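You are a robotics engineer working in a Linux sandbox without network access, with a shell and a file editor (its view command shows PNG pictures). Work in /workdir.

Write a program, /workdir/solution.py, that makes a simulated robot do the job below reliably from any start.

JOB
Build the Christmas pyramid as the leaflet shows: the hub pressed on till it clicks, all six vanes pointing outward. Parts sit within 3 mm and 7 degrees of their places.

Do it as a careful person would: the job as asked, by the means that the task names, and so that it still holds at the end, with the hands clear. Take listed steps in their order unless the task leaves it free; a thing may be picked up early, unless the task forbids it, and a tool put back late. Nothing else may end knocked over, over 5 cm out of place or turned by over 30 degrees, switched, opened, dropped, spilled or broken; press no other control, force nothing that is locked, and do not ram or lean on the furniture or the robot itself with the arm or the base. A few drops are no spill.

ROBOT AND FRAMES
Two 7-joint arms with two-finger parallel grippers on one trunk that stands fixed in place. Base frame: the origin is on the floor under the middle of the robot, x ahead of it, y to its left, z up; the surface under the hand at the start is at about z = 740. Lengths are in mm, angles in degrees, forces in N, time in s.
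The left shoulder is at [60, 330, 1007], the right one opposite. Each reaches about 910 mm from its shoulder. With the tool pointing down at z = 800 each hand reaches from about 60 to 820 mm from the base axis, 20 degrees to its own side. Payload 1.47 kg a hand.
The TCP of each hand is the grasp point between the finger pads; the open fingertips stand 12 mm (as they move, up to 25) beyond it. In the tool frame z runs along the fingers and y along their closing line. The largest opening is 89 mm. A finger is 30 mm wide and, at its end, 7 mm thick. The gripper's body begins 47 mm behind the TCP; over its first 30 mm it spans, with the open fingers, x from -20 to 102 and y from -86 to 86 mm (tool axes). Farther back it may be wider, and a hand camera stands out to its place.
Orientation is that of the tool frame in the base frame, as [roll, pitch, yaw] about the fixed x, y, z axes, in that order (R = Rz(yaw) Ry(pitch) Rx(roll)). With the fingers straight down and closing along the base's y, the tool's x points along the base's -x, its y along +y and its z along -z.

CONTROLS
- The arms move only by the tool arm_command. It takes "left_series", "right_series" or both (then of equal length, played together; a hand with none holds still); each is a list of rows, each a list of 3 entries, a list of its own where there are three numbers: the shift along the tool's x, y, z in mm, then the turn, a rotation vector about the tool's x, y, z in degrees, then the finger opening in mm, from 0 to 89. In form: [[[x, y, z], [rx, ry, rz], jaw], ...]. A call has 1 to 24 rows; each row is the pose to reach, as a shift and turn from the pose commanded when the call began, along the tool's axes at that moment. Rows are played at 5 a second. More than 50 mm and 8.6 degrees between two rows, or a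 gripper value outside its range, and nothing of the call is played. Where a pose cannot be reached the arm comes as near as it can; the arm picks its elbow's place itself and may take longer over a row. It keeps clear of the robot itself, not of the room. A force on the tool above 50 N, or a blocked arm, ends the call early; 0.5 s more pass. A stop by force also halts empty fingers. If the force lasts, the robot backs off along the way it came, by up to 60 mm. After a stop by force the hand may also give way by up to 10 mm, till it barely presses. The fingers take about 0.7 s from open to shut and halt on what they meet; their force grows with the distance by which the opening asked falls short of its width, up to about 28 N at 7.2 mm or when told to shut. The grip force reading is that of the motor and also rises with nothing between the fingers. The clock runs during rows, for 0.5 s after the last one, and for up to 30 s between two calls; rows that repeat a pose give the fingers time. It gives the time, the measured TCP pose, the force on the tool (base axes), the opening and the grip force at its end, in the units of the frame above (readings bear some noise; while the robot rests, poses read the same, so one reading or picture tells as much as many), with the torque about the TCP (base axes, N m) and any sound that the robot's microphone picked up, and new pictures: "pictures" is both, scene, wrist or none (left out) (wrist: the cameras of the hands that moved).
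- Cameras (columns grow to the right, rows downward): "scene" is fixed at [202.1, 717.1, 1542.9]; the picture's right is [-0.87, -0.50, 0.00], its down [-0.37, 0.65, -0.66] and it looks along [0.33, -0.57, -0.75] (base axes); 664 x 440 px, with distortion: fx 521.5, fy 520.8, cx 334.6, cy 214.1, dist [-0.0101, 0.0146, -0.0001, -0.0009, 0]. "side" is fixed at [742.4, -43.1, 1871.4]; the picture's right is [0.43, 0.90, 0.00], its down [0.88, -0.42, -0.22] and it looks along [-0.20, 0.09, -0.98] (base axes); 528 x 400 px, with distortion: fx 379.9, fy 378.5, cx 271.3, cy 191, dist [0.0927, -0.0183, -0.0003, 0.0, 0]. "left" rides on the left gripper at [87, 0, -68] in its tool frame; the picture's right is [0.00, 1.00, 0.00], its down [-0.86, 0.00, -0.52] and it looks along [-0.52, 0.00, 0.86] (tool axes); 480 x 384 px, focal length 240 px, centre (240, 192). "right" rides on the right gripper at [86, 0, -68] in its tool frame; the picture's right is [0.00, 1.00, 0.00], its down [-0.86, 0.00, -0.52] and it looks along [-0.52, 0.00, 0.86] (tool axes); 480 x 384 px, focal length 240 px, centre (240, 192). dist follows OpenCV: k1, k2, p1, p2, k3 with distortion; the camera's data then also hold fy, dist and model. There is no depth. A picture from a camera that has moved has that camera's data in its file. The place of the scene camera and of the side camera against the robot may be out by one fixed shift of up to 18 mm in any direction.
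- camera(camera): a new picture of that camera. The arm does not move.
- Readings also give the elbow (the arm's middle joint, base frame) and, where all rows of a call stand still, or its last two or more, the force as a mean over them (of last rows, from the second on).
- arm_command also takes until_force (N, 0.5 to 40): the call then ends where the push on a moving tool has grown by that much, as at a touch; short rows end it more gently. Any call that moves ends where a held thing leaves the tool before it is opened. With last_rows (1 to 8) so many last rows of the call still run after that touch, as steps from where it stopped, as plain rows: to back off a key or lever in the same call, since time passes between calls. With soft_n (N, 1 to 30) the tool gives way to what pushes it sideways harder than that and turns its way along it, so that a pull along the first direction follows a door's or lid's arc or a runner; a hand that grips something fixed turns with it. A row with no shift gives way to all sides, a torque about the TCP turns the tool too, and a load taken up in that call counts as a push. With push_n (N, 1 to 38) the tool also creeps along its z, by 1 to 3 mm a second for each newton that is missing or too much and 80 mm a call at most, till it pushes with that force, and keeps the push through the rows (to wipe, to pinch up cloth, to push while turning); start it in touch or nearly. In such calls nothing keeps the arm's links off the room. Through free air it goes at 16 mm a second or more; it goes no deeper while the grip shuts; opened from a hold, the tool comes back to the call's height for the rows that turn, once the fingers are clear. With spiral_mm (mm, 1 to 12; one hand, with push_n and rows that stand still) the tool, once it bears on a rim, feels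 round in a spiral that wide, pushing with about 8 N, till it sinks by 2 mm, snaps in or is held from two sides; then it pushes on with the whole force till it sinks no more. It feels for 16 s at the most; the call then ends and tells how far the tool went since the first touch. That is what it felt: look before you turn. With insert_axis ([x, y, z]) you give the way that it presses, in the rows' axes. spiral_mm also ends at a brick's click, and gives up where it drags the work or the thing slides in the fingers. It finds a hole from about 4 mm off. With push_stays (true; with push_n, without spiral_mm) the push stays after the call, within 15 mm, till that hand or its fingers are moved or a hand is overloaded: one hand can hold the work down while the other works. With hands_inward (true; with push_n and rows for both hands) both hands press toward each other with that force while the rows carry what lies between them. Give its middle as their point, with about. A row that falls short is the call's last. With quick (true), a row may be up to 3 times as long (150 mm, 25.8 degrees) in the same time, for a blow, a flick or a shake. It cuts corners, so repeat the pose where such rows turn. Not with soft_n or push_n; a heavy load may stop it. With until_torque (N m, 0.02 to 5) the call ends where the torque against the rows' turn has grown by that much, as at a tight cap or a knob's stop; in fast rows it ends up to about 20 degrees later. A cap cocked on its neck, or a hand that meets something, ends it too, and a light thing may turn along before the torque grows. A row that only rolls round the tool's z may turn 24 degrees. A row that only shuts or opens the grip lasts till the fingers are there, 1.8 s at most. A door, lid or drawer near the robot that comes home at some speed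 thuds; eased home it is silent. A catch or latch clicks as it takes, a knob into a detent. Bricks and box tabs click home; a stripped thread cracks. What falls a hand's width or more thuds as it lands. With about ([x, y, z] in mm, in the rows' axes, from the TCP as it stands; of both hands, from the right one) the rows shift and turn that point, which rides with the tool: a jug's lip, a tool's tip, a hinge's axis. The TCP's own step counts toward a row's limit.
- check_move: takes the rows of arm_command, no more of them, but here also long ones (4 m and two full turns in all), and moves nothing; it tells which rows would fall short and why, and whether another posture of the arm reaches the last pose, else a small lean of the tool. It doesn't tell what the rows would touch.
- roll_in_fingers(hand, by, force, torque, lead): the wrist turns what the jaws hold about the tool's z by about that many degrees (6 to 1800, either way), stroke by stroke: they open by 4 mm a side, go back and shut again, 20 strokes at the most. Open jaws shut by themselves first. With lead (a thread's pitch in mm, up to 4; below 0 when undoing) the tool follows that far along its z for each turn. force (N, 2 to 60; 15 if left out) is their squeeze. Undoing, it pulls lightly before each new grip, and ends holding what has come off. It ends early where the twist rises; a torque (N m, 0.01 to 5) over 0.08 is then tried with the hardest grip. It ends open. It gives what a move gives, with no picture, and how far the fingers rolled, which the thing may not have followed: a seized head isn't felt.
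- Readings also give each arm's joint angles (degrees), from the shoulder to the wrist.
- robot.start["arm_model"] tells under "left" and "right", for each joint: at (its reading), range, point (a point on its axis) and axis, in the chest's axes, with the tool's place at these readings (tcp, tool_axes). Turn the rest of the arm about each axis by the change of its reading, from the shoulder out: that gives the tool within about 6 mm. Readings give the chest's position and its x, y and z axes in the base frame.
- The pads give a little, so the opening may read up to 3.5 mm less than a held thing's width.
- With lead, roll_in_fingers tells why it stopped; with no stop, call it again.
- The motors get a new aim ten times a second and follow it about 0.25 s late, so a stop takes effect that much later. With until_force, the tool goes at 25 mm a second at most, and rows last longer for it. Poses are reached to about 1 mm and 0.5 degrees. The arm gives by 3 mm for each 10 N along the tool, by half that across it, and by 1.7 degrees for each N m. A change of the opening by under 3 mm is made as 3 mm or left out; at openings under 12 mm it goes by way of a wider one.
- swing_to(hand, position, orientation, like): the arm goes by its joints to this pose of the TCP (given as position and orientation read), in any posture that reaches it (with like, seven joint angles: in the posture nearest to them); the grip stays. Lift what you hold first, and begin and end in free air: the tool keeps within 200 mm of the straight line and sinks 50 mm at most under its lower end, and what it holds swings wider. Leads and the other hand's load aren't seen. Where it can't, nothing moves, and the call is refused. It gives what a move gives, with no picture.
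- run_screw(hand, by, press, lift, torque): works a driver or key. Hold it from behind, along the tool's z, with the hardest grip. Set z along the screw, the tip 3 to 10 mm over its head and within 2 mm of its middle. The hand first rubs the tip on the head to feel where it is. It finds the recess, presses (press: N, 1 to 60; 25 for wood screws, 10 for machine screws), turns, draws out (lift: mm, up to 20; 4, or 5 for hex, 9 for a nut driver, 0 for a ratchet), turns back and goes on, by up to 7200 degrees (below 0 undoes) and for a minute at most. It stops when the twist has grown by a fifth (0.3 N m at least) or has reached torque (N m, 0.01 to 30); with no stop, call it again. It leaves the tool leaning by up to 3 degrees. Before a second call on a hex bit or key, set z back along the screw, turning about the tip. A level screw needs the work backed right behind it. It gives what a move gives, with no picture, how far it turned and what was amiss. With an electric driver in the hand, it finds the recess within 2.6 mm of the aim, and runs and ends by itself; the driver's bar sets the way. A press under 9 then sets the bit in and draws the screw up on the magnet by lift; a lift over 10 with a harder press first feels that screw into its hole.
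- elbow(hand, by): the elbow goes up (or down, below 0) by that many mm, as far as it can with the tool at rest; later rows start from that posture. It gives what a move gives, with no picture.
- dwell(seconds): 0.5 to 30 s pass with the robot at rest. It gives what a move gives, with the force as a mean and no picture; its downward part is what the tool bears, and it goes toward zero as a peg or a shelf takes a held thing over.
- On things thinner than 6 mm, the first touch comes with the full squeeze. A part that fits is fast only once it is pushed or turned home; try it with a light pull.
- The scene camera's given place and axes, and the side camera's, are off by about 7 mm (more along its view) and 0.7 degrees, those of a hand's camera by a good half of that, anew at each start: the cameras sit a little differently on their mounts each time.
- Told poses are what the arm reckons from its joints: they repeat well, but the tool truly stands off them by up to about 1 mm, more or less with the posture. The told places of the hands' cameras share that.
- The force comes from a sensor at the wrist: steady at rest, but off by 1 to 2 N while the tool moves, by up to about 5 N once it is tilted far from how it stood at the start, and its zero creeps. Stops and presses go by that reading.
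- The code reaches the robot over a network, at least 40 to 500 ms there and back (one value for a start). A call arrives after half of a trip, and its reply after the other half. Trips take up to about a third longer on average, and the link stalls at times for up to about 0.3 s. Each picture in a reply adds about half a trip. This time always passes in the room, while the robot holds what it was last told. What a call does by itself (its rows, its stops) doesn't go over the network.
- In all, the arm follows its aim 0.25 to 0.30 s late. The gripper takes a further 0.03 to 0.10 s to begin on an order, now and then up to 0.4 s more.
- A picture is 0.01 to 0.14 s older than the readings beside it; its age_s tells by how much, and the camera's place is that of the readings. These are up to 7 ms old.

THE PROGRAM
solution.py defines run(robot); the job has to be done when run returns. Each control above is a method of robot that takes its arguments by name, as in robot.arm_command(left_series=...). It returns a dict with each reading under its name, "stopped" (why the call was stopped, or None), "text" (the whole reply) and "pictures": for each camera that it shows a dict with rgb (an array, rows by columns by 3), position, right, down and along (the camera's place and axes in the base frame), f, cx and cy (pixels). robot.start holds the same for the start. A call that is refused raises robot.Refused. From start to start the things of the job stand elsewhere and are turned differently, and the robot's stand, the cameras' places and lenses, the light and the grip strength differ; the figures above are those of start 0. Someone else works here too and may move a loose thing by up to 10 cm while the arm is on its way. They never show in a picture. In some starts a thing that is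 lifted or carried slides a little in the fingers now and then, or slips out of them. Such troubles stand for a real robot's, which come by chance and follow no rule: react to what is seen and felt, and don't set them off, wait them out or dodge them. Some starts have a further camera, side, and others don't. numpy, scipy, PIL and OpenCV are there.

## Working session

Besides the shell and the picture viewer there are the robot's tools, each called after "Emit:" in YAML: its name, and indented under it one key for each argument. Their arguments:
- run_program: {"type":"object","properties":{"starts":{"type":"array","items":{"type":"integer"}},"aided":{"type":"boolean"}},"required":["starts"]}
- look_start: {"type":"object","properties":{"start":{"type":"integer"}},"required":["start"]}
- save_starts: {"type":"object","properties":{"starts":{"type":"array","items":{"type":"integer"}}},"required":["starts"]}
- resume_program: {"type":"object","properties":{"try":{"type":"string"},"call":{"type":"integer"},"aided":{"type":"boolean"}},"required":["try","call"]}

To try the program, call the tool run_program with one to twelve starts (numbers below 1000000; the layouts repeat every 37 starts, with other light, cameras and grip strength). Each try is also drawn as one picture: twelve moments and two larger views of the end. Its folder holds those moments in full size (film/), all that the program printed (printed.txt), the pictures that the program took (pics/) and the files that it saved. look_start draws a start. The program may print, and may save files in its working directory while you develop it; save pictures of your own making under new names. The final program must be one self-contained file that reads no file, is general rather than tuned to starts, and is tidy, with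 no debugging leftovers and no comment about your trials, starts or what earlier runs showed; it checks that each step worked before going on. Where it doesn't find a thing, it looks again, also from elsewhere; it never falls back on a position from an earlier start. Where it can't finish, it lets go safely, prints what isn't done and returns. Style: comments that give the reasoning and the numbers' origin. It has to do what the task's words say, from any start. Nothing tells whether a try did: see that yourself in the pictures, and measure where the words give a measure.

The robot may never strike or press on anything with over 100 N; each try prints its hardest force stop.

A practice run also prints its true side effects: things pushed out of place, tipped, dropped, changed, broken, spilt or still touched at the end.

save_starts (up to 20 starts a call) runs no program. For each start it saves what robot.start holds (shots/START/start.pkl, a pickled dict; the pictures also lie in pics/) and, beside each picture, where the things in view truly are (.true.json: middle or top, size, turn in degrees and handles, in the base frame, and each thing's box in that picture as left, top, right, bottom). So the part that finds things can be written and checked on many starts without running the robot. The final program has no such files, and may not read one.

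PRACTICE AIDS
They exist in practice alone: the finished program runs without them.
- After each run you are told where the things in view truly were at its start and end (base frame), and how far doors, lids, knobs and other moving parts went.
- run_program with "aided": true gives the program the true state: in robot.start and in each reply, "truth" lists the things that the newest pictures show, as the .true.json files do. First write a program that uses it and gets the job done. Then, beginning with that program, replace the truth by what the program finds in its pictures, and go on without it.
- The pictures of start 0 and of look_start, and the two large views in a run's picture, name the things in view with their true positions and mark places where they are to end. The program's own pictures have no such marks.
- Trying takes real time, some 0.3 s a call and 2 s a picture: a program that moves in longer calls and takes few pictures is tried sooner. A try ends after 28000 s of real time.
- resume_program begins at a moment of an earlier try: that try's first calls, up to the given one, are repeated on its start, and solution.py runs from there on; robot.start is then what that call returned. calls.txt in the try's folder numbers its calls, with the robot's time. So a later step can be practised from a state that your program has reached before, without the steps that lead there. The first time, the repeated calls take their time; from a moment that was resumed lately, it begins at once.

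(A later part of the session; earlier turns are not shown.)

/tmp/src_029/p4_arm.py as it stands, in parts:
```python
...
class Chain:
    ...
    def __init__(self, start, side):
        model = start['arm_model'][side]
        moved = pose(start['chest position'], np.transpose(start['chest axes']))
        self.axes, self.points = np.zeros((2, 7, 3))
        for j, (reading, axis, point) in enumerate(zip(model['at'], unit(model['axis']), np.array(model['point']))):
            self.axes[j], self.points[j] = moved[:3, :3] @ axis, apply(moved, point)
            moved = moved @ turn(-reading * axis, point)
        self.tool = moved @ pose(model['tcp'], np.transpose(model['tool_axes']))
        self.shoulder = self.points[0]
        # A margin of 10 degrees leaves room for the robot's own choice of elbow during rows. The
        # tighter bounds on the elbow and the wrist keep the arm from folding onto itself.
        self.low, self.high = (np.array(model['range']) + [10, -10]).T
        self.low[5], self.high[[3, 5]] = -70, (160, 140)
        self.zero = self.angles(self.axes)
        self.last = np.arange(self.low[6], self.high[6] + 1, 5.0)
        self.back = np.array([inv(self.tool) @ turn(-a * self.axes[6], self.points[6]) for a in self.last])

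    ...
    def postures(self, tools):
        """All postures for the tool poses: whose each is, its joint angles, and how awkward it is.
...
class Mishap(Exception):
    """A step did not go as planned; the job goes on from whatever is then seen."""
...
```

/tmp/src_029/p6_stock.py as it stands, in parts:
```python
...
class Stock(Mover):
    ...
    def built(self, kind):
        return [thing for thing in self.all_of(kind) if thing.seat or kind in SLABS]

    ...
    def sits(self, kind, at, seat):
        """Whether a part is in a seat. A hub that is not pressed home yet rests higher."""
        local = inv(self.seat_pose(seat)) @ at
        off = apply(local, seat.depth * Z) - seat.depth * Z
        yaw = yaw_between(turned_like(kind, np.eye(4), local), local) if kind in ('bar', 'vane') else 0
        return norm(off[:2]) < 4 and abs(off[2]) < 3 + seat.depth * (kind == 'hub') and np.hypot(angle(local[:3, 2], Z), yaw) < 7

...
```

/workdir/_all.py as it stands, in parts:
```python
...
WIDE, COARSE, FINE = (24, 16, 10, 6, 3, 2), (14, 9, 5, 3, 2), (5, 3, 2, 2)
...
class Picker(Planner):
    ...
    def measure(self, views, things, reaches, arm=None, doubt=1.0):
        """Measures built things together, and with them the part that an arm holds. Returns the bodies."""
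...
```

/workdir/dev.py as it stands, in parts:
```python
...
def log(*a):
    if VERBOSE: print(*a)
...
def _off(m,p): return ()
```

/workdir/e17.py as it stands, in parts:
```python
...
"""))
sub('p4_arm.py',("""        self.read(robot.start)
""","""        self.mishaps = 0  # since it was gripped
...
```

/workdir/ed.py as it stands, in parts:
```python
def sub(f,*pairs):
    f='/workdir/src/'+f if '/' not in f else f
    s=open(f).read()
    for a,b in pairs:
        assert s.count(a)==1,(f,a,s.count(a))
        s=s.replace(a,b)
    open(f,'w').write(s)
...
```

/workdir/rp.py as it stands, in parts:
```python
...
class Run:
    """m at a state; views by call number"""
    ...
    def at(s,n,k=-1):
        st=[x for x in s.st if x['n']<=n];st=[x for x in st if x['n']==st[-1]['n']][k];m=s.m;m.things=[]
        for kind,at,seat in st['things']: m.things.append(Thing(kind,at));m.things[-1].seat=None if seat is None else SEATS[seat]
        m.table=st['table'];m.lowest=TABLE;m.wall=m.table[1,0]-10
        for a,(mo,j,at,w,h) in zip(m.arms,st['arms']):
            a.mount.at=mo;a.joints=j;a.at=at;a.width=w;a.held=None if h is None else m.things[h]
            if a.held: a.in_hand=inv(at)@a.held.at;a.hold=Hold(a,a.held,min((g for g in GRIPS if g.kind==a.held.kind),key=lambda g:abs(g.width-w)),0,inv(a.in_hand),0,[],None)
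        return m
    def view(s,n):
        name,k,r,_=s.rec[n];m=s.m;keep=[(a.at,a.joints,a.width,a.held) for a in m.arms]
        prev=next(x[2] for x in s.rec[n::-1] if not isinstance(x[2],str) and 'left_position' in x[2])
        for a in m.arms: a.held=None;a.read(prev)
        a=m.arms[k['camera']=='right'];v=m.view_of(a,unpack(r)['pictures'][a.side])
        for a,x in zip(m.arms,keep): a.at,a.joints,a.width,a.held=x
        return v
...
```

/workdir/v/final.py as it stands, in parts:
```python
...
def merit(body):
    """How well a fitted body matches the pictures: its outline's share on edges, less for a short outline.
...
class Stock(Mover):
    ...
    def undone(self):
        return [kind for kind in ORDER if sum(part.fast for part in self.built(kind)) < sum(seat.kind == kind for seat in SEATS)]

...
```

```bash
cd /workdir && grep -n "    def " src/p8_skills.py; sed -n '/    def inspect/,$p' src/p8_skills.py | head -220
```

```text
16:    def lose(self, part, why):
21:    def check_neighbours(self, views, place):
27:    def check_supports(self, things, bodies):
35:    def confirm(self, part, view):
58:    def follow(self, part, arm, lead):
60:        def fitted(view, at):
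77:    def waylay(self, hold):
93:    def get_ready(self, hold):
119:    def reach_in(arm, tool, way_out):
135:    def pinch(arm, grip):
142:    def take(hold, part):
150:    def pick_up(self, hold):
165:    def let_go(arm, opening, way_out):
171:    def held_body(arm, doubt, at=None):
179:    def check_fingers(self, arm):
184:    def measure(self, views, things, reaches, arm=None, doubt=1.0):
186:        def attempt(held, reaches, doubt):
189:        def held(doubt=FIRM):
220:    def seek_in_fingers(self, arm, views):
226:        def slides(xs, zs, degrees):
244:    def check_held(self, arm, views=None):
254:    def hand_over(self, giver, place, meeting):
284:    def lay_down(self, arm):
300:    def nudge(self, part, shift, arm, tool, ready, postures):
317:    def close_in(self, hold, thing):
330:    def drag_base(self, hold, shift):
347:    def __init__(self, hold, supports):
355:    def keep(self, view):
364:    def supports(self, seat):
368:    def mouths(self, seat):
373:    def post_watch(self, work):
388:    def peek(self, work):
390:        def hides(tool):
412:    def both_views(self, work):
415:    def check_work(self, work, reaches=FINE, doubt=0.3):
428:    def target(self, work, height):
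437:    def height(self, work):
440:    def line_up(self, work, height, hop=0 * Z):
446:    def lower(self, work, height, force):
454:    def thread(self, work, mouth, floor):
473:    def press(self, work, floor, force):
479:    def press_home(arm, most):
494:    def tamp(self, hub):
506:    def insert(self, work):
525:    def put_in(self, hold):
556:    def check_seated(self, part, views):
586:    def grasp(self, hold):
592:    def rescue(self):
607:    def fetch(self, kind):
631:    def deliver(self, arm):
646:    def back_off(self, arm):
650:        def gap(shift):
663:    def recover(self):
676:    def inspect(self):
691:    def step(self):
716:    def build(self):
736:    def finish(self):
    def inspect(self):
        """Looks at the finished pyramid from all round, since a later step may have undone an earlier one."""
        base = self.built('base')[0]
        views = self.look_round(base.middle + 110 * Z, 4, (270, 340), (15, 30, 45))
        self.refind_base(views)
        self.refind_rotor(views)
        self.review(views, square_round(base.middle, 150), sure=False)
        parts = self.built('candle') + self.built('vane')
        for part, body in zip(parts, self.measure(views, parts, FINE) if views else ()):
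            log('  final', part.kind, '%.2f' % merit(body), *_off(self, part))
            if merit(body) > 0.6 and not self.sits(part.kind, part.at, part.seat):
                self.check_seated(part, views)
        if self.last_seen is not None:
            raise Mishap('something is amiss with the pyramid')

    def step(self):
        """Does the next thing that is due. Tells whether the job is done."""
        holder, kind = next((arm for arm in self.arms if arm.held), None), self.due()
        self.keep_over, self.trying = None, None
        if self.table is None:
            self.first_look()
        elif self.last_seen is not None or self.missing('base') or (kind and not self.loose(kind) and self.missing(kind)):
            self.search()
            for wanted in filter(None, ('base', self.due())):
                if self.missing(wanted) and not self.loose(wanted):
                    raise Mishap(f'the {wanted} is not to be found')
        elif holder and holder.held.kind == kind and holder.mishaps % 10 < 5:
            self.deliver(holder)
        elif holder:
            # The part is not due yet, or has failed five times in this grasp. Putting it down gets five tries too.
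            self.lay_down(holder)
        elif kind is None:
            self.inspect()
            return True
        elif self.loose(kind):
            self.fetch(kind)
        else:
            self.tamp(self.built('hub')[0])
        return False

    def build(self):
        """Goes on until the job is done, or until many steps in a row have built nothing new."""
        most, idle, trouble = 0, 0, None
        while idle < PATIENCE:
            try:
                if trouble:
                    trouble = None
                    self.recover()
                if self.step():
                    return True
            except Exception as mishap:  # A refused call or a fit that breaks down is met like any other mishap.
                log('MISHAP', mishap, '' if isinstance(mishap, (Mishap, self.robot.Refused)) else 'CRASH ' + __import__('traceback').format_exc())
                trouble = mishap
                print(f'Trying again: {mishap}.')
            count = sum(thing.fast for thing in self.things if thing.seat)
            if count > most:
                most, idle, self.failed, self.doubted = count, 0, [], []
            idle += 1
        return False

    def finish(self):
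        """Puts down what is still held, and takes the hands away."""
        self.keep_over = None
        for _, arm in itertools.product(range(3), self.arms):  # putting down may fail, like any other step
            if arm.held:
                with suppress(Exception):
                    self.recover()
                    if arm.held:
                        self.lay_down(arm)
        for arm in self.arms:
            with suppress(Exception):
                self.back_off(arm)
                self.park(arm)


def run(robot):
    builder = Builder(robot)
    done = builder.build()
    builder.finish()
    log('END', done)
    if done:
        print('The pyramid is built.')
    else:
        print('Not done:', ', '.join(builder.undone()) or 'the last check of the pyramid')
```

```bash
cd /workdir && sed -n '16,34p;360,372p;556,585p;663,675p' src/p8_skills.py; sed -n '/    def review/,/^    def [a-z_]*(self.*\n/p' src/p6_stock.py | head -50; grep -n "def sits" -A16 src/*.py; grep -n "def undone" -A12 src/*.py; grep -n "def refind_base" -A45 src/p6_stock.py
```

```text
    def lose(self, part, why):
        """Gives up a part's believed place, so that it is sought again."""
        self.forget(part)
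        raise Mishap(f'the {part.kind} {why}')

    def check_neighbours(self, views, place):
        """Someone may have moved a thing, perhaps into the hand's way, so all round a place is checked."""
        self.review(views, square_round(place, 180), sure=False)
        if self.last_seen is not None:
            raise Mishap('something is no longer where it was')

    def check_supports(self, things, bodies):
        """Doubts a built thing whose outline is in view but does not lie on edges."""
        for thing, body in zip(things, bodies):
            if body.support < 0.3 and body.length > 120 and self.doubted.count(thing) < 2:
                self.last_seen = thing.middle
                self.doubted.append(thing)
                raise Mishap(f'the {thing.kind} is not where it was')


class Fitter(Picker):
    """The moves that put a held part into its seat, while the free hand watches from the side."""

    def supports(self, seat):
        kinds = {'bar': ('base', 'post', 'spindle'), 'hub': ('bar', 'spindle')}.get(seat.kind, (seat.host,))
        return [thing for kind in kinds for thing in self.built(kind)]

    def mouths(self, seat):
        """Points round the places where a part first meets its supports."""
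        places = [(0, 0, seat.depth)] + [(x, 0, PEG_HEIGHT) for x in (POST_X, -POST_X) if seat.kind == 'bar']
        return apply(self.seat_pose(seat), np.vstack([ring(4, 1, sides=4) + place for place in places]))

    def check_seated(self, part, views):
        """Measures a part in its seat; where that leaves a doubt, the hands look from other sides too."""
        seat = part.seat
        for again in (False, True):
            if again:
                views = views + self.look_round(part.middle, 2, (150, 220), (25, 45, 65), apply(part.at, part.shape.centres))
                if seat.host != 'base':
                    # The rotor may have turned as the fingers let go, and the part with it.
                    part.seat = None
                    self.refind_rotor(views)
                    part.seat = seat
            body = self.measure(views, [*self.supports(seat), part], FINE)[-1]
            log('  seated merit %.2f' % merit(body), *_off(self, part))
            if merit(body) > 0.45 - 0.1 * again and self.sits(part.kind, part.at, seat):
                self.install(part, seat)
                return
        self.lose(part, 'is not in its seat')


# ---------------------------------------------------------------------------------------------
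# The job
# ---------------------------------------------------------------------------------------------

PATIENCE = 45  # steps; a part takes two or three of them, and a mishap a few more
EARLY_PUSHES = 6  # so that pushing parts that are not due yet cannot use up that patience


class Builder(Fitter):
    """Takes one step at a time, each chosen from how things then stand, so a mishap just leads to other steps."""

    def recover(self):
        """After a mishap: notes the hold that failed, frees the hands, and finds out what they still hold."""
        self.failed += filter(None, [self.trying])
        self.trying = None
        for arm in self.arms:
            arm.mishaps += 1
            if arm.held and arm.emptied:
                self.forget(arm.held)
                arm.held = None
            self.back_off(arm)
            if arm.held and not arm.emptied:
                self.check_held(arm)

    def review(self, views, bounds, sure=True):
        """Finds the things within bounds that are gone, and forgets them.

        Views that are not `sure` only cast doubt on the pyramid, which a search then clears up.
        """
        held = [arm.held for arm in self.arms]
        for thing in [thing for thing in self.things if sure or thing not in self.doubted]:
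            if thing not in self.things or thing in held or thing.kind == 'leaflet' or self.pinned(thing) or thing.creeps:
                continue
            if within(thing.middle, bounds) and self.gone(thing, views):
                if thing.kind == 'base' or (thing.seat and not sure):
                    self.last_seen = thing.middle
                    self.doubted.append(thing)
                    return
                self.forget(thing)

    def find_missing(self, views, bounds, top=TABLE + 60):
        """Seeks whatever the kit still lacks, the larger parts first, so that they account for their pixels."""
        self.find_slabs(views)
        self.find_seated(views)
        for kind in MAIN_COLOUR:
            if kind == 'post':
                self.find_posts_on_board(views)
            if self.missing(kind):
                self.things += find_parts(kind, self.missing(kind), views, self.things, bounds, top)
            if kind == 'spindle':
                self.find_creeping(views, bounds)
            if kind == 'post':
                self.find_post_lying_on_board(views)
        for part in [part for kind in ORDER for part in self.loose(kind) if not any(part is arm.held for arm in self.arms)]:
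            for seat in self.free_seats(part.kind):
                if self.sits(part.kind, part.at, seat):
                    self.install(part, seat)

    def find_creeping(self, views, bounds):
        """Pictures of a creeping spindle do not agree, so it is sought in each alone, the newest first."""
        for view in views[::-1]:
            if self.missing('spindle'):
                found = find_parts('spindle', 1, [view], self.things, bounds, TABLE + 45)
                self.things += [spindle for spindle in found if spindle.creeps]

    def find_posts_on_board(self, views):
        """Posts have the light board's colour, so they are sought by their edges at its holes."""
        found, boards = [], self.all_of('light board') if self.missing('post') else []
        for board, way, hole in itertools.product(boards, (1, -1), POST_HOLES):
            at = board.at @ pose((*np.multiply(way, hole), BOARD_TOP - POST_HOLE_DEPTH))
            near = best_views(views, apply(at, SHAPES['post'].middle), 5)
            if near:
                body = Body(SHAPES['post'], at, (1.5, 1.5, 1, 0.7, 0.7, 0.1))
                fit(near, [body], screens_of(self.things), reaches=(4, 3, 2), slack=0.4, spacing=3)
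src/p6_stock.py:111:    def sits(self, kind, at, seat):
src/p6_stock.py-112-        """Whether a part is in a seat. A hub that is not pressed home yet rests higher."""
src/p6_stock.py-113-        local = inv(self.seat_pose(seat)) @ at
src/p6_stock.py-114-        off = apply(local, seat.depth * Z) - seat.depth * Z
src/p6_stock.py-115-        yaw = yaw_between(turned_like(kind, np.eye(4), local), local) if kind in ('bar', 'vane') else 0
src/p6_stock.py-116-        return norm(off[:2]) < 4 and abs(off[2]) < 3 + seat.depth * (kind == 'hub') and np.hypot(angle(local[:3, 2], Z), yaw) < 7
src/p6_stock.py-117-
src/p6_stock.py-118-    def install(self, part, seat):
src/p6_stock.py-119-        """Notes a part as built in. Some stand flat on their shoulders, and the bar holds the spindle upright."""
src/p6_stock.py-120-        part.seat = seat
src/p6_stock.py-121-        part.square = part.kind in ('post', 'bar', 'hub') and part.tilt < 1.5
src/p6_stock.py-122-        self.update(part, part.at)
src/p6_stock.py-123-        for spindle in self.built('spindle') if part.kind == 'bar' else ():
src/p6_stock.py-124-            spindle.square = True
src/p6_stock.py-125-            self.update(spindle, spindle.at)
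src/p6_stock.py-126-
src/p6_stock.py-127-    def carry(self, thing, at):
src/p6_stock.py:96:    def undone(self):
src/p6_stock.py-97-        return [kind for kind in ORDER if sum(part.fast for part in self.built(kind)) < sum(seat.kind == kind for seat in SEATS)]
src/p6_stock.py-98-
src/p6_stock.py-99-    def due(self):
src/p6_stock.py-100-        return next(iter(self.undone()), None)
src/p6_stock.py-101-
src/p6_stock.py-102-    def riders(self, host):
src/p6_stock.py-103-        """All that is built onto a thing, and onto that in turn."""
src/p6_stock.py-104-        first = [thing for thing in self.things if thing.seat and self.host(thing.seat) is host]
src/p6_stock.py-105-        return first + [thing for rider in first for thing in self.riders(rider)]
src/p6_stock.py-106-
src/p6_stock.py-107-    def pinned(self, thing):
src/p6_stock.py-108-        """Whether a later part holds a built one in its place."""
291:    def refind_base(self, views):
292-        """Measures the base again. If it has been moved, all that is built on it has gone along."""
293-        for base in self.all_of('base'):
294-            def fitted(at):
295-                return fit(views, [self.body_of(Thing('base', at))], screens_of(others), COARSE, slack=0.5, spacing=6)[0]
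296-
297-            others = [thing for thing in self.things if thing not in (base, *self.riders(base))]
298-            body = fitted(base.at)
299-            found = merit(body) < 0.6 and body.length > 400 and find_slab('base', views, others, self.table)
300-            if found:
301-                body = max(body, fitted(turned_like('base', found.at, base.at)), key=merit)
302-            log('  refind base %.2f %.0f' % (merit(body), body.length), np.round(apart(base.at, body.at), 1))
303-            if merit(body) > 0.45 and body.length > 400:
304-                self.update(base, body.at)
305-
306-    def refind_rotor(self, views):
307-        """The rotor turns at a touch, and without the bar it tips by 3 degrees.
308-
309-        How the hub is turned against the platter is not known for sure, so each is fitted with its own riders.
310-        """
311-        crown = [part for hub in self.built('hub') for part in (hub, *self.riders(hub))]
312-        if crown:
313-            self.refit(crown, views)
314-        poses = [part.at for part in crown]
315-        for spindle in self.built('spindle'):
316-            self.refit([spindle, *self.built('fir')], views)
317-        for part, at in zip(crown, poses):
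318-            part.at = at
319-
320-    def refit(self, parts, views):
321-        """Fits a part that can turn and its riders as a whole."""
322-        def fitted(at):
323-            body = self.body_of(top, 1.5)
324-            body.shape, body.at, body.guess = whole, at, at
325-            return fit(views, [body], screens, COARSE, slack=1.0, spacing=5)[0]
326-
327-        def worth(body):
328-            """Of poses that look alike, the one nearest to the old is believed."""
329-            return merit(body) - 0.1 * ramp(apart(body.at, top.at)[1], 0, 15) - apart(body.at, top.at)[1] / 3000
330-
331-        top, screens = parts[0], screens_of(self.things, *parts)
332-        whole = Shape([(apply(inv(top.at), corners), colour) for part in parts
333-                       for corners, colour in zip(part.pieces(), part.shape.colours)], top.shape.holes)
334-        best = fitted(top.at)
335-        if merit(best) < 0.72 and best.length > 150:
336-            tips = [turn(3.3 * heading(a), top.at[:3, 3]) @ upright(top.at, 0 * Z) for a in range(0, 360, 60)]
```

```bash
cd /workdir && awk '$1>=1030 && $1<=1080' runs/029_start175/log.txt | cut -c1-170; grep -n "ARMS_APART" src/*.py; sed -n '/^def grown_way/,/^class/p' src/p5_motion.py
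```

```text
1030 held merit 0.91 [ 0. -0.1 -0. 0.1 -0.2 -0.1] width 8.9
1034 taker sees 0.90 [-1.5 0.6 -0.4 -0.6 0.3 -0.4]
1037 reach_in short 0.5 [ 0.3 -2. -0.3]
1038 pinch width 2.4 of 2.4 [ 0.5 -2.1 -0.5]
1045 held merit 0.85 [ 0.2 0. -0. -0. -0.2 0.1] width 2.4
1045 deliver 1.3 lw2l60t57(0.0,0.0)-lw2l60t73(0.0,1.3)
1051 refused right [-19. -31. -5. 123. 3. 75. -5.] [ 11. 1. 52. 74. -29. 100. -25.]
1054 refused right [ 4. -9. 31. 90. -19. 92. -18.] [ 11. 1. 52. 74. -29. 100. -25.]
1060 refused right [ 13. -9. 41. 99. -23. 80. -20.] [ 17. -6. 40. 101. -24. 77. -20.]
1061 refused right [ 13. -9. 41. 99. -23. 80. -20.] [ 9. -6. 51. 88. -24. 90. -20.]
1062 refused right [ 13. -9. 41. 99. -23. 80. -20.] [ 17. -6. 40. 101. -24. 77. -20.]
1063 refused right [ 13. -9. 41. 99. -23. 80. -20.] [ 17. -6. 40. 101. -24. 77. -20.]
1064 refused right [ 13. -9. 41. 99. -23. 80. -20.] [ 9. -6. 51. 88. -24. 90. -20.]
1065 refused right [ 13. -9. 41. 99. -23. 80. -20.] [ 5. -8. 52. 86. -23. 92. -20.]
1070 work [0.89 0.65] slip [ 0.4 0.1 -0.2 0. 0.1 0.3] h 31.9
1070 line_up off [ 0. 0.6 11.9] [-0.2 0. -0.2]
1074 work [0.89 0.7 ] slip [ 0.3 0.1 -0.3 -0. 0.1 0.1] h 20.2
1074 line_up off [-0.1 -0. 5.7] [ 0.1 -0.2 0.1]
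1077 lower to -2.0 got 1.0 [-4.1 0.7 3. ]
1079 work [0.84 0.65] slip [ 0.2 -0. 0. 0.1 0.1 0. ] h 0.7
src/p5_motion.py:7:ARMS_APART = 25.0  # least gap between the balls of the two arms
src/p5_motion.py:151:        if apart_by.min() < min(ARMS_APART, apart_by[0] - 1) or at_trunk(balls)[1:].any():
src/p5_motion.py:265:        if arm_gaps(arm.chain.balls(postures), other.chain.balls(other.joints)).min() < ARMS_APART + 10:
src/p5_motion.py:311:            if (arm_gaps(balls, others)[0] > ARMS_APART + 5
src/p7_plan.py:426:            if apart_by > ARMS_APART and all(obstacles.ball_gaps(own).min() > 15 and not at_trunk(own).any() for own in balls):
def grown_way(chain, start, goal, home, clear):
    """Grows trees of random legs from both ends of a way, mostly homeward, till one leg joins them."""
    random, trees = np.random.default_rng(0), ([[start]], [[goal]])
    for order in (1, -1) * 300:
        mine, others = trees[::order]
        branch = mine[random.integers(len(mine))]
        step = (random.uniform(0, 0.4) * (home - branch[-1])
                + random.uniform(3, 18) * random.normal(size=7) * (1, 1, 1, 1, 2, 2, 2))
        node = np.clip(branch[-1] + step, chain.low, chain.high)
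        if clear(*(branch[-1], node)[::order]):
            mine.append(branch + [node])
            first, second = (mine[-1], min(others, key=lambda other: norm(other[-1] - node)))[::order]
            if clear(first[-1], second[-1]):
                return best_way([start, goal, *first[1:], *second[1:]], clear)
    return None


class Mover:
```

```bash
cd /workdir && export OMP_NUM_THREADS=1 OPENBLAS_NUM_THREADS=1; sed -n '/    def update/,/    def forget/p' src/p6_stock.py | head -50; cat > q35.py <<'E'
from rp import *
import glob
for run in sorted(glob.glob('runs/029*')):
    R=Run(run[5:]);L=[l for l in open(run+'/log.txt') if 'final vane' in l];n=int(L[-1].split()[0])
    cams=[i for i in range(n-22,n+1) if R.rec[i][0]=='camera'][-4:]
    m=R.at(n);R.view(next(i for i in range(8,40) if R.rec[i][0]=='camera'));vs=[R.view(c) for c in cams]
    parts=m.built('post')+m.built('bar')+m.built('fir');out=[]
    for p in parts:
        b=m.measure(vs,[p],FINE)[0];out.append('%s %.2f/%.0f %s'%(p.kind,b.support,b.length,'ok' if m.sits(p.kind,b.at,p.seat) else 'OFF'))
    print(run[5:],' | '.join(out))
E
python q35.py
```

```text
    def update(self, thing, at):
        """Takes a new pose for a thing, as far as its place allows it; what is built onto it goes along."""
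        if thing.kind in SLABS:
            # A height that is off by more than noise is the arm's own error, which its next moves will share.
            at = pose(np.clip(beyond((at[2, 3] - TABLE) * Z, 1.0), -5, 5)) @ flat_on_table(at)
        elif thing.square:
            at = upright(at, thing.shape.middle)
        if thing.kind == 'spindle' and self.pinned(thing):
            # The bar's hole leaves the rod 0.7 mm of play, and both stand on the base.
            bar = self.built('bar')[0]
            off = (bar.at - at - bar.seat.on_host + thing.seat.on_host)[:3, 3]
            at = pose(beyond(off * (X + Y), 0.6) + beyond(off * Z, 1.0)) @ at
        if thing.kind == 'hub' and thing.seat:
            spindle = self.host(thing.seat)
            self.carry(spindle, spindle.at @ turn(yaw_between(thing.at, at) * Z))
        self.carry(thing, at)

    def forget(self, thing):
029_start147 post 0.89/540 ok | post 0.88/640 ok | bar 0.75/1058 OFF | fir 0.93/281 ok | fir 0.95/206 ok | fir 0.97/268 ok
029_start148 post 0.92/563 ok | post 0.93/547 ok | bar 0.93/1076 ok | fir 0.96/336 ok | fir 0.89/222 ok | fir 0.95/290 ok
029_start150 post 0.95/568 ok | post 0.90/560 ok | bar 0.89/1047 ok | fir 0.98/275 ok | fir 0.97/294 ok | fir 0.95/311 ok
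029_start151 post 0.90/465 ok | post 0.93/533 ok | bar 0.87/923 ok | fir 0.93/249 ok | fir 0.97/269 ok | fir 0.89/188 ok
029_start152 post 0.97/497 ok | post 0.93/623 ok | bar 0.91/931 ok | fir 0.90/338 ok | fir 0.98/226 ok | fir 0.96/363 ok
029_start153 post 0.95/358 ok | post 0.91/572 ok | bar 0.90/828 ok | fir 0.96/272 ok | fir 0.99/245 ok | fir 0.98/238 ok
029_start154 post 0.88/635 ok | post 0.89/611 ok | bar 0.91/1026 ok | fir 0.93/296 ok | fir 0.96/236 ok | fir 0.87/277 ok
029_start155 post 0.96/611 ok | post 0.94/481 ok | bar 0.91/1060 ok | fir 0.96/284 ok | fir 0.95/224 ok | fir 0.96/196 ok
029_start156 post 0.95/428 ok | post 0.91/675 ok | bar 0.87/968 ok | fir 0.98/267 ok | fir 0.96/342 ok | fir 0.99/211 ok
029_start157 post 0.88/590 ok | post 0.86/632 ok | bar 0.87/1028 ok | fir 0.92/310 ok | fir 0.89/311 ok | fir 0.97/235 ok
029_start158 post 0.92/610 ok | post 0.93/653 ok | bar 0.91/1076 ok | fir 0.96/260 ok | fir 0.94/335 ok | fir 0.97/269 ok
029_start175 post 0.95/500 ok | post 0.97/598 ok | bar 0.94/900 ok | fir 0.94/279 ok | fir 0.94/285 ok | fir 0.99/261 ok
```

```bash
cd /workdir && grep -n "\.fast\b\|def fast" src/*.py
```

```text
src/p1_geometry.py:197:        self.fast = kind != 'hub'  # whether it holds once it is in its seat; the hub has to click first
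src/p6_stock.py:97:        return [kind for kind in ORDER if sum(part.fast for part in self.built(kind)) < sum(seat.kind == kind for seat in SEATS)]
src/p8_skills.py:502:        hub.fast = self.press_home(hold.arm, 20)
src/p8_skills.py:519:            work.part.fast = self.press_home(work.arm, self.height(work) + 2.5)
src/p8_skills.py:730:            count = sum(thing.fast for thing in self.things if thing.seat)
```

```bash
cd /workdir && cat > e19.py <<'E'
from ed import *
sub('p8_skills.py',("""            raise Mishap('something is amiss with the pyramid')
""","""            raise Mishap('something is amiss with the pyramid')
        # The hub pins the bar, and that the posts, so one that a knock has unseated can only be reported.
        for part in self.built('post') + self.built('bar') if views else ():
            body = self.measure(views, [part], FINE)[0]
            log('  final', part.kind, '%.2f' % merit(body), *_off(self, part))
            part.fast = merit(body) < 0.6 or self.sits(part.kind, body.at, part.seat)
"""),("""    if done:
        print('The pyramid is built.')""","""    if done and not builder.undone():
        print('The pyramid is built.')"""))
sub('p4_arm.py',("""        # tighter bounds on the elbow and the wrist keep the arm from folding onto itself.
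""","""        # tighter bounds on the elbow and the wrist keep the arm from folding onto itself. That on
        # the shoulder keeps the upper arm from leaning far back, where swing_to picks other postures.
"""),("self.low[5], self.high[[3, 5]] = -70, (160, 140)","self.low[[1, 5]], self.high[[3, 5]] = (-52, -70), (160, 140)"))
E
python e19.py && ./mk.sh && python final.py && export OMP_NUM_THREADS=1 OPENBLAS_NUM_THREADS=1 && (timeout 550 python smoke.py 36 > v/s1.txt 2>&1 & timeout 550 python smoke.py 4t > v/s2.txt 2>&1; wait; tail -3 v/s1.txt v/s2.txt); for s in 148 151 155 156; do echo == $s; grep -B6 -A6 MISHAP runs/029_start$s/log.txt | cut -c1-150 | head -32; done
```

```text
unused in shape_in : _view
3259 lines; {120: 47, 125: 19, 130: 0, 140: 0}
== 148
197 pinch width 22.6 of 22.8 [0.2 0.1 0.5]
201 held merit 0.84 [ 0.2 0. -0.9 0. -0.9 -0.4] width 22.6
201 deliver None
201 lay_down at [483. -98. 755.]
206 held merit 0.81 [ 1.8 -0. -1.2 0.1 -2.3 -0.2] width 22.6
208 ! l touch
210 MISHAP the fir could not be brought to a seat as it was held
210 fir t=363 cpu 130 4.0 rw21l90t5(0.6,0.7)-rw21l90t88(0.6,2.7) [ 468. -124. 753.] tilt 95
217 confirm fir merit 0.77 moved 3.8
217 [0.77 0.26] [ 467.9 -121.4 749.7] tilt 94.2
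220 confirm fir merit 0.81 moved 1.3
220 [0.83 0.31] [ 468.2 -121.2 750.5] tilt 94.8
223 reach_in short 1.0 [-0.8 -1.9 3. ]
== 151
36 spindle t=56 cpu 38 1.1 lw16l-30t30(0.1,0.3)-lw16l-30t30(0.1,0.7) [788. 311. 834.] tilt 0
41 confirm spindle merit 0.10 moved 9.7
41 MISHAP the spindle is not where it was
41 spindle t=96 cpu 41 1.7 lw16l-30t38(0.8,0.3)-lw16l-30t30(0.8,0.7) [829. 305. 827.] tilt 24
49 follow 0.91 0.91 speed 2.08 [828.6 297.8 742.3] [30.4 0.4] t 111.5
49 spindle t=112 cpu 45 2.0 lw16l-45t33(0.7,0.4)-lw16l-45t45(0.7,0.9) [840. 376. 827.] tilt 24
56 follow 0.96 0.96 speed 2.04 [836.9 330.8 740.4] [8.7 7.7] t 128.2
58 ! l touch
58 reach_in short 15.8 [-0.5 1.5 0. ]
59 MISHAP the fingers met something on their way to the spindle
59 spindle t=136 cpu 47 2.4 lw16l45t38(0.0,0.4)-lw16l45t45(0.0,2.0) [854. 379. 826.] tilt 24
66 follow 0.89 0.90 speed 1.97 [841.9 373.2 742.3] [28.5 11.3] t 147.6
66 spindle t=148 cpu 50 2.4 lw16l45t43(0.0,0.3)-lw16l45t45(0.0,2.1) [857. 447. 827.] tilt 24
73 follow 0.77 0.80 speed 0.09 [841.6 388.2 742.8] [26.7 2.6] t 160.0
76 reach_in short 0.5 [-0.1 1.8 -0.1]
77 pinch width 16.0 of 15.8 [-0.1 1.9 -0.1]
== 155
323 line_up off [0.4 0.1 5.6] [-0. -0.1 -0. ]
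326 lower to -2.0 got -0.1 [-1.3 2. 2.4]
329 work [0.87 0.85] slip [ 0.4 0. -0.6 0. 0.2 -0. ] h 0.1
334 seated merit 0.94 [-0.5 0.1 0.2] [ 0. 0. -0.]
334 bar t=534 cpu 111 1.6 lw28l15t15(0.2,1.0)-lw28l15t15(0.2,0.4) [396. 333. 748.] tilt 0
339 confirm bar merit 0.06 moved 7.1
339 MISHAP the bar is not where it was
339 search ['bar'] [395.63 333.43 748.28]
353 refind base 0.79 1730 [0.8 0.1]
353 rotor spindle 0.91 571 [0.6 0.1]
353 found; missing []
353 bar t=565 cpu 119 1.8 lw28l-15t15(0.3,1.0)-lw28l-15t15(0.3,0.4) [425. 329. 748.] tilt 0
357 confirm bar merit 0.95 moved 0.9
--
1018 pinch width 2.3 of 2.4 [0.3 1.2 0.3]
1025 held merit 0.83 [ 0.2 -0.1 0. 0.1 0.1 0. ] width 2.3
1025 deliver None
1025 lay_down at [450. -14. 754.]
1028 held merit 0.79 [ 0.1 0. -0. 0.1 0.3 0.2] width 2.3
1030 ! l touch
1032 MISHAP the vane could not be brought to a seat as it was held
1034 vane t=1633 cpu 258 3.3 lw2l10t39(1.2,0.7)-lw2l10t56(1.2,1.4) [426. -51. 752.] tilt 94
1037 confirm vane merit 0.90 moved 3.4
1037 [0.91 0.79] [427.5 -50.4 748.7] tilt 94.9
1040 confirm vane merit 0.93 moved 2.1
1040 [0.95 0.83] [427.5 -50.7 750.3] tilt 94.9
1043 reach_in short 0.4 [ 0.5 1.9 -0.5]
== 156
339 confirm bar merit 0.97 moved 1.2
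339 [0.97 0.61] [440.1 166.9 748. ] tilt 1.2
342 reach_in short 0.6 [ 0.3 -0.2 0.7]
343 pinch width 28.1 of 28.0 [ 0.3 -0.2 0.7]
347 held merit 0.03 [-0.1 0.1 -0.1 0. -0.2 0.7] width 0.0
348 ! l stopped in row 1 (left hand): the held thing left the tool; the commanded pose is now the
348 MISHAP the bar has slipped out of the fingers
348 search ['bar'] [440.35 166.64 798.02]
362 refind base 0.72 2442 [0.7 0.1]
362 rotor spindle 0.90 1033 [0.5 0.5]
362 found; missing []
362 bar t=543 cpu 116 3.8 lw16l0t0(1.5,0.2)=>rw28l-15t15(0.0,0.5) [439. 167. 754.] tilt 90
366 confirm bar merit 0.94 moved 1.8tail: option used in invalid context -- 3
```

```bash
cd /workdir && tail -n2 v/s1.txt | cut -c1-300; tail -n2 v/s2.txt | cut -c1-300; rm -rf /tmp/src_030; cp -r src /tmp/src_030
```

```text
36 True [] t 1656 cpu 367 rescue vane None True [ 544. -230.  749.]|search ['vane'] [ 595.96 -199.62  749.46]|search ['vane'] None
4t True [] t 1638 cpu 135 tamp rw15l10t10(0.9,0.2)
```

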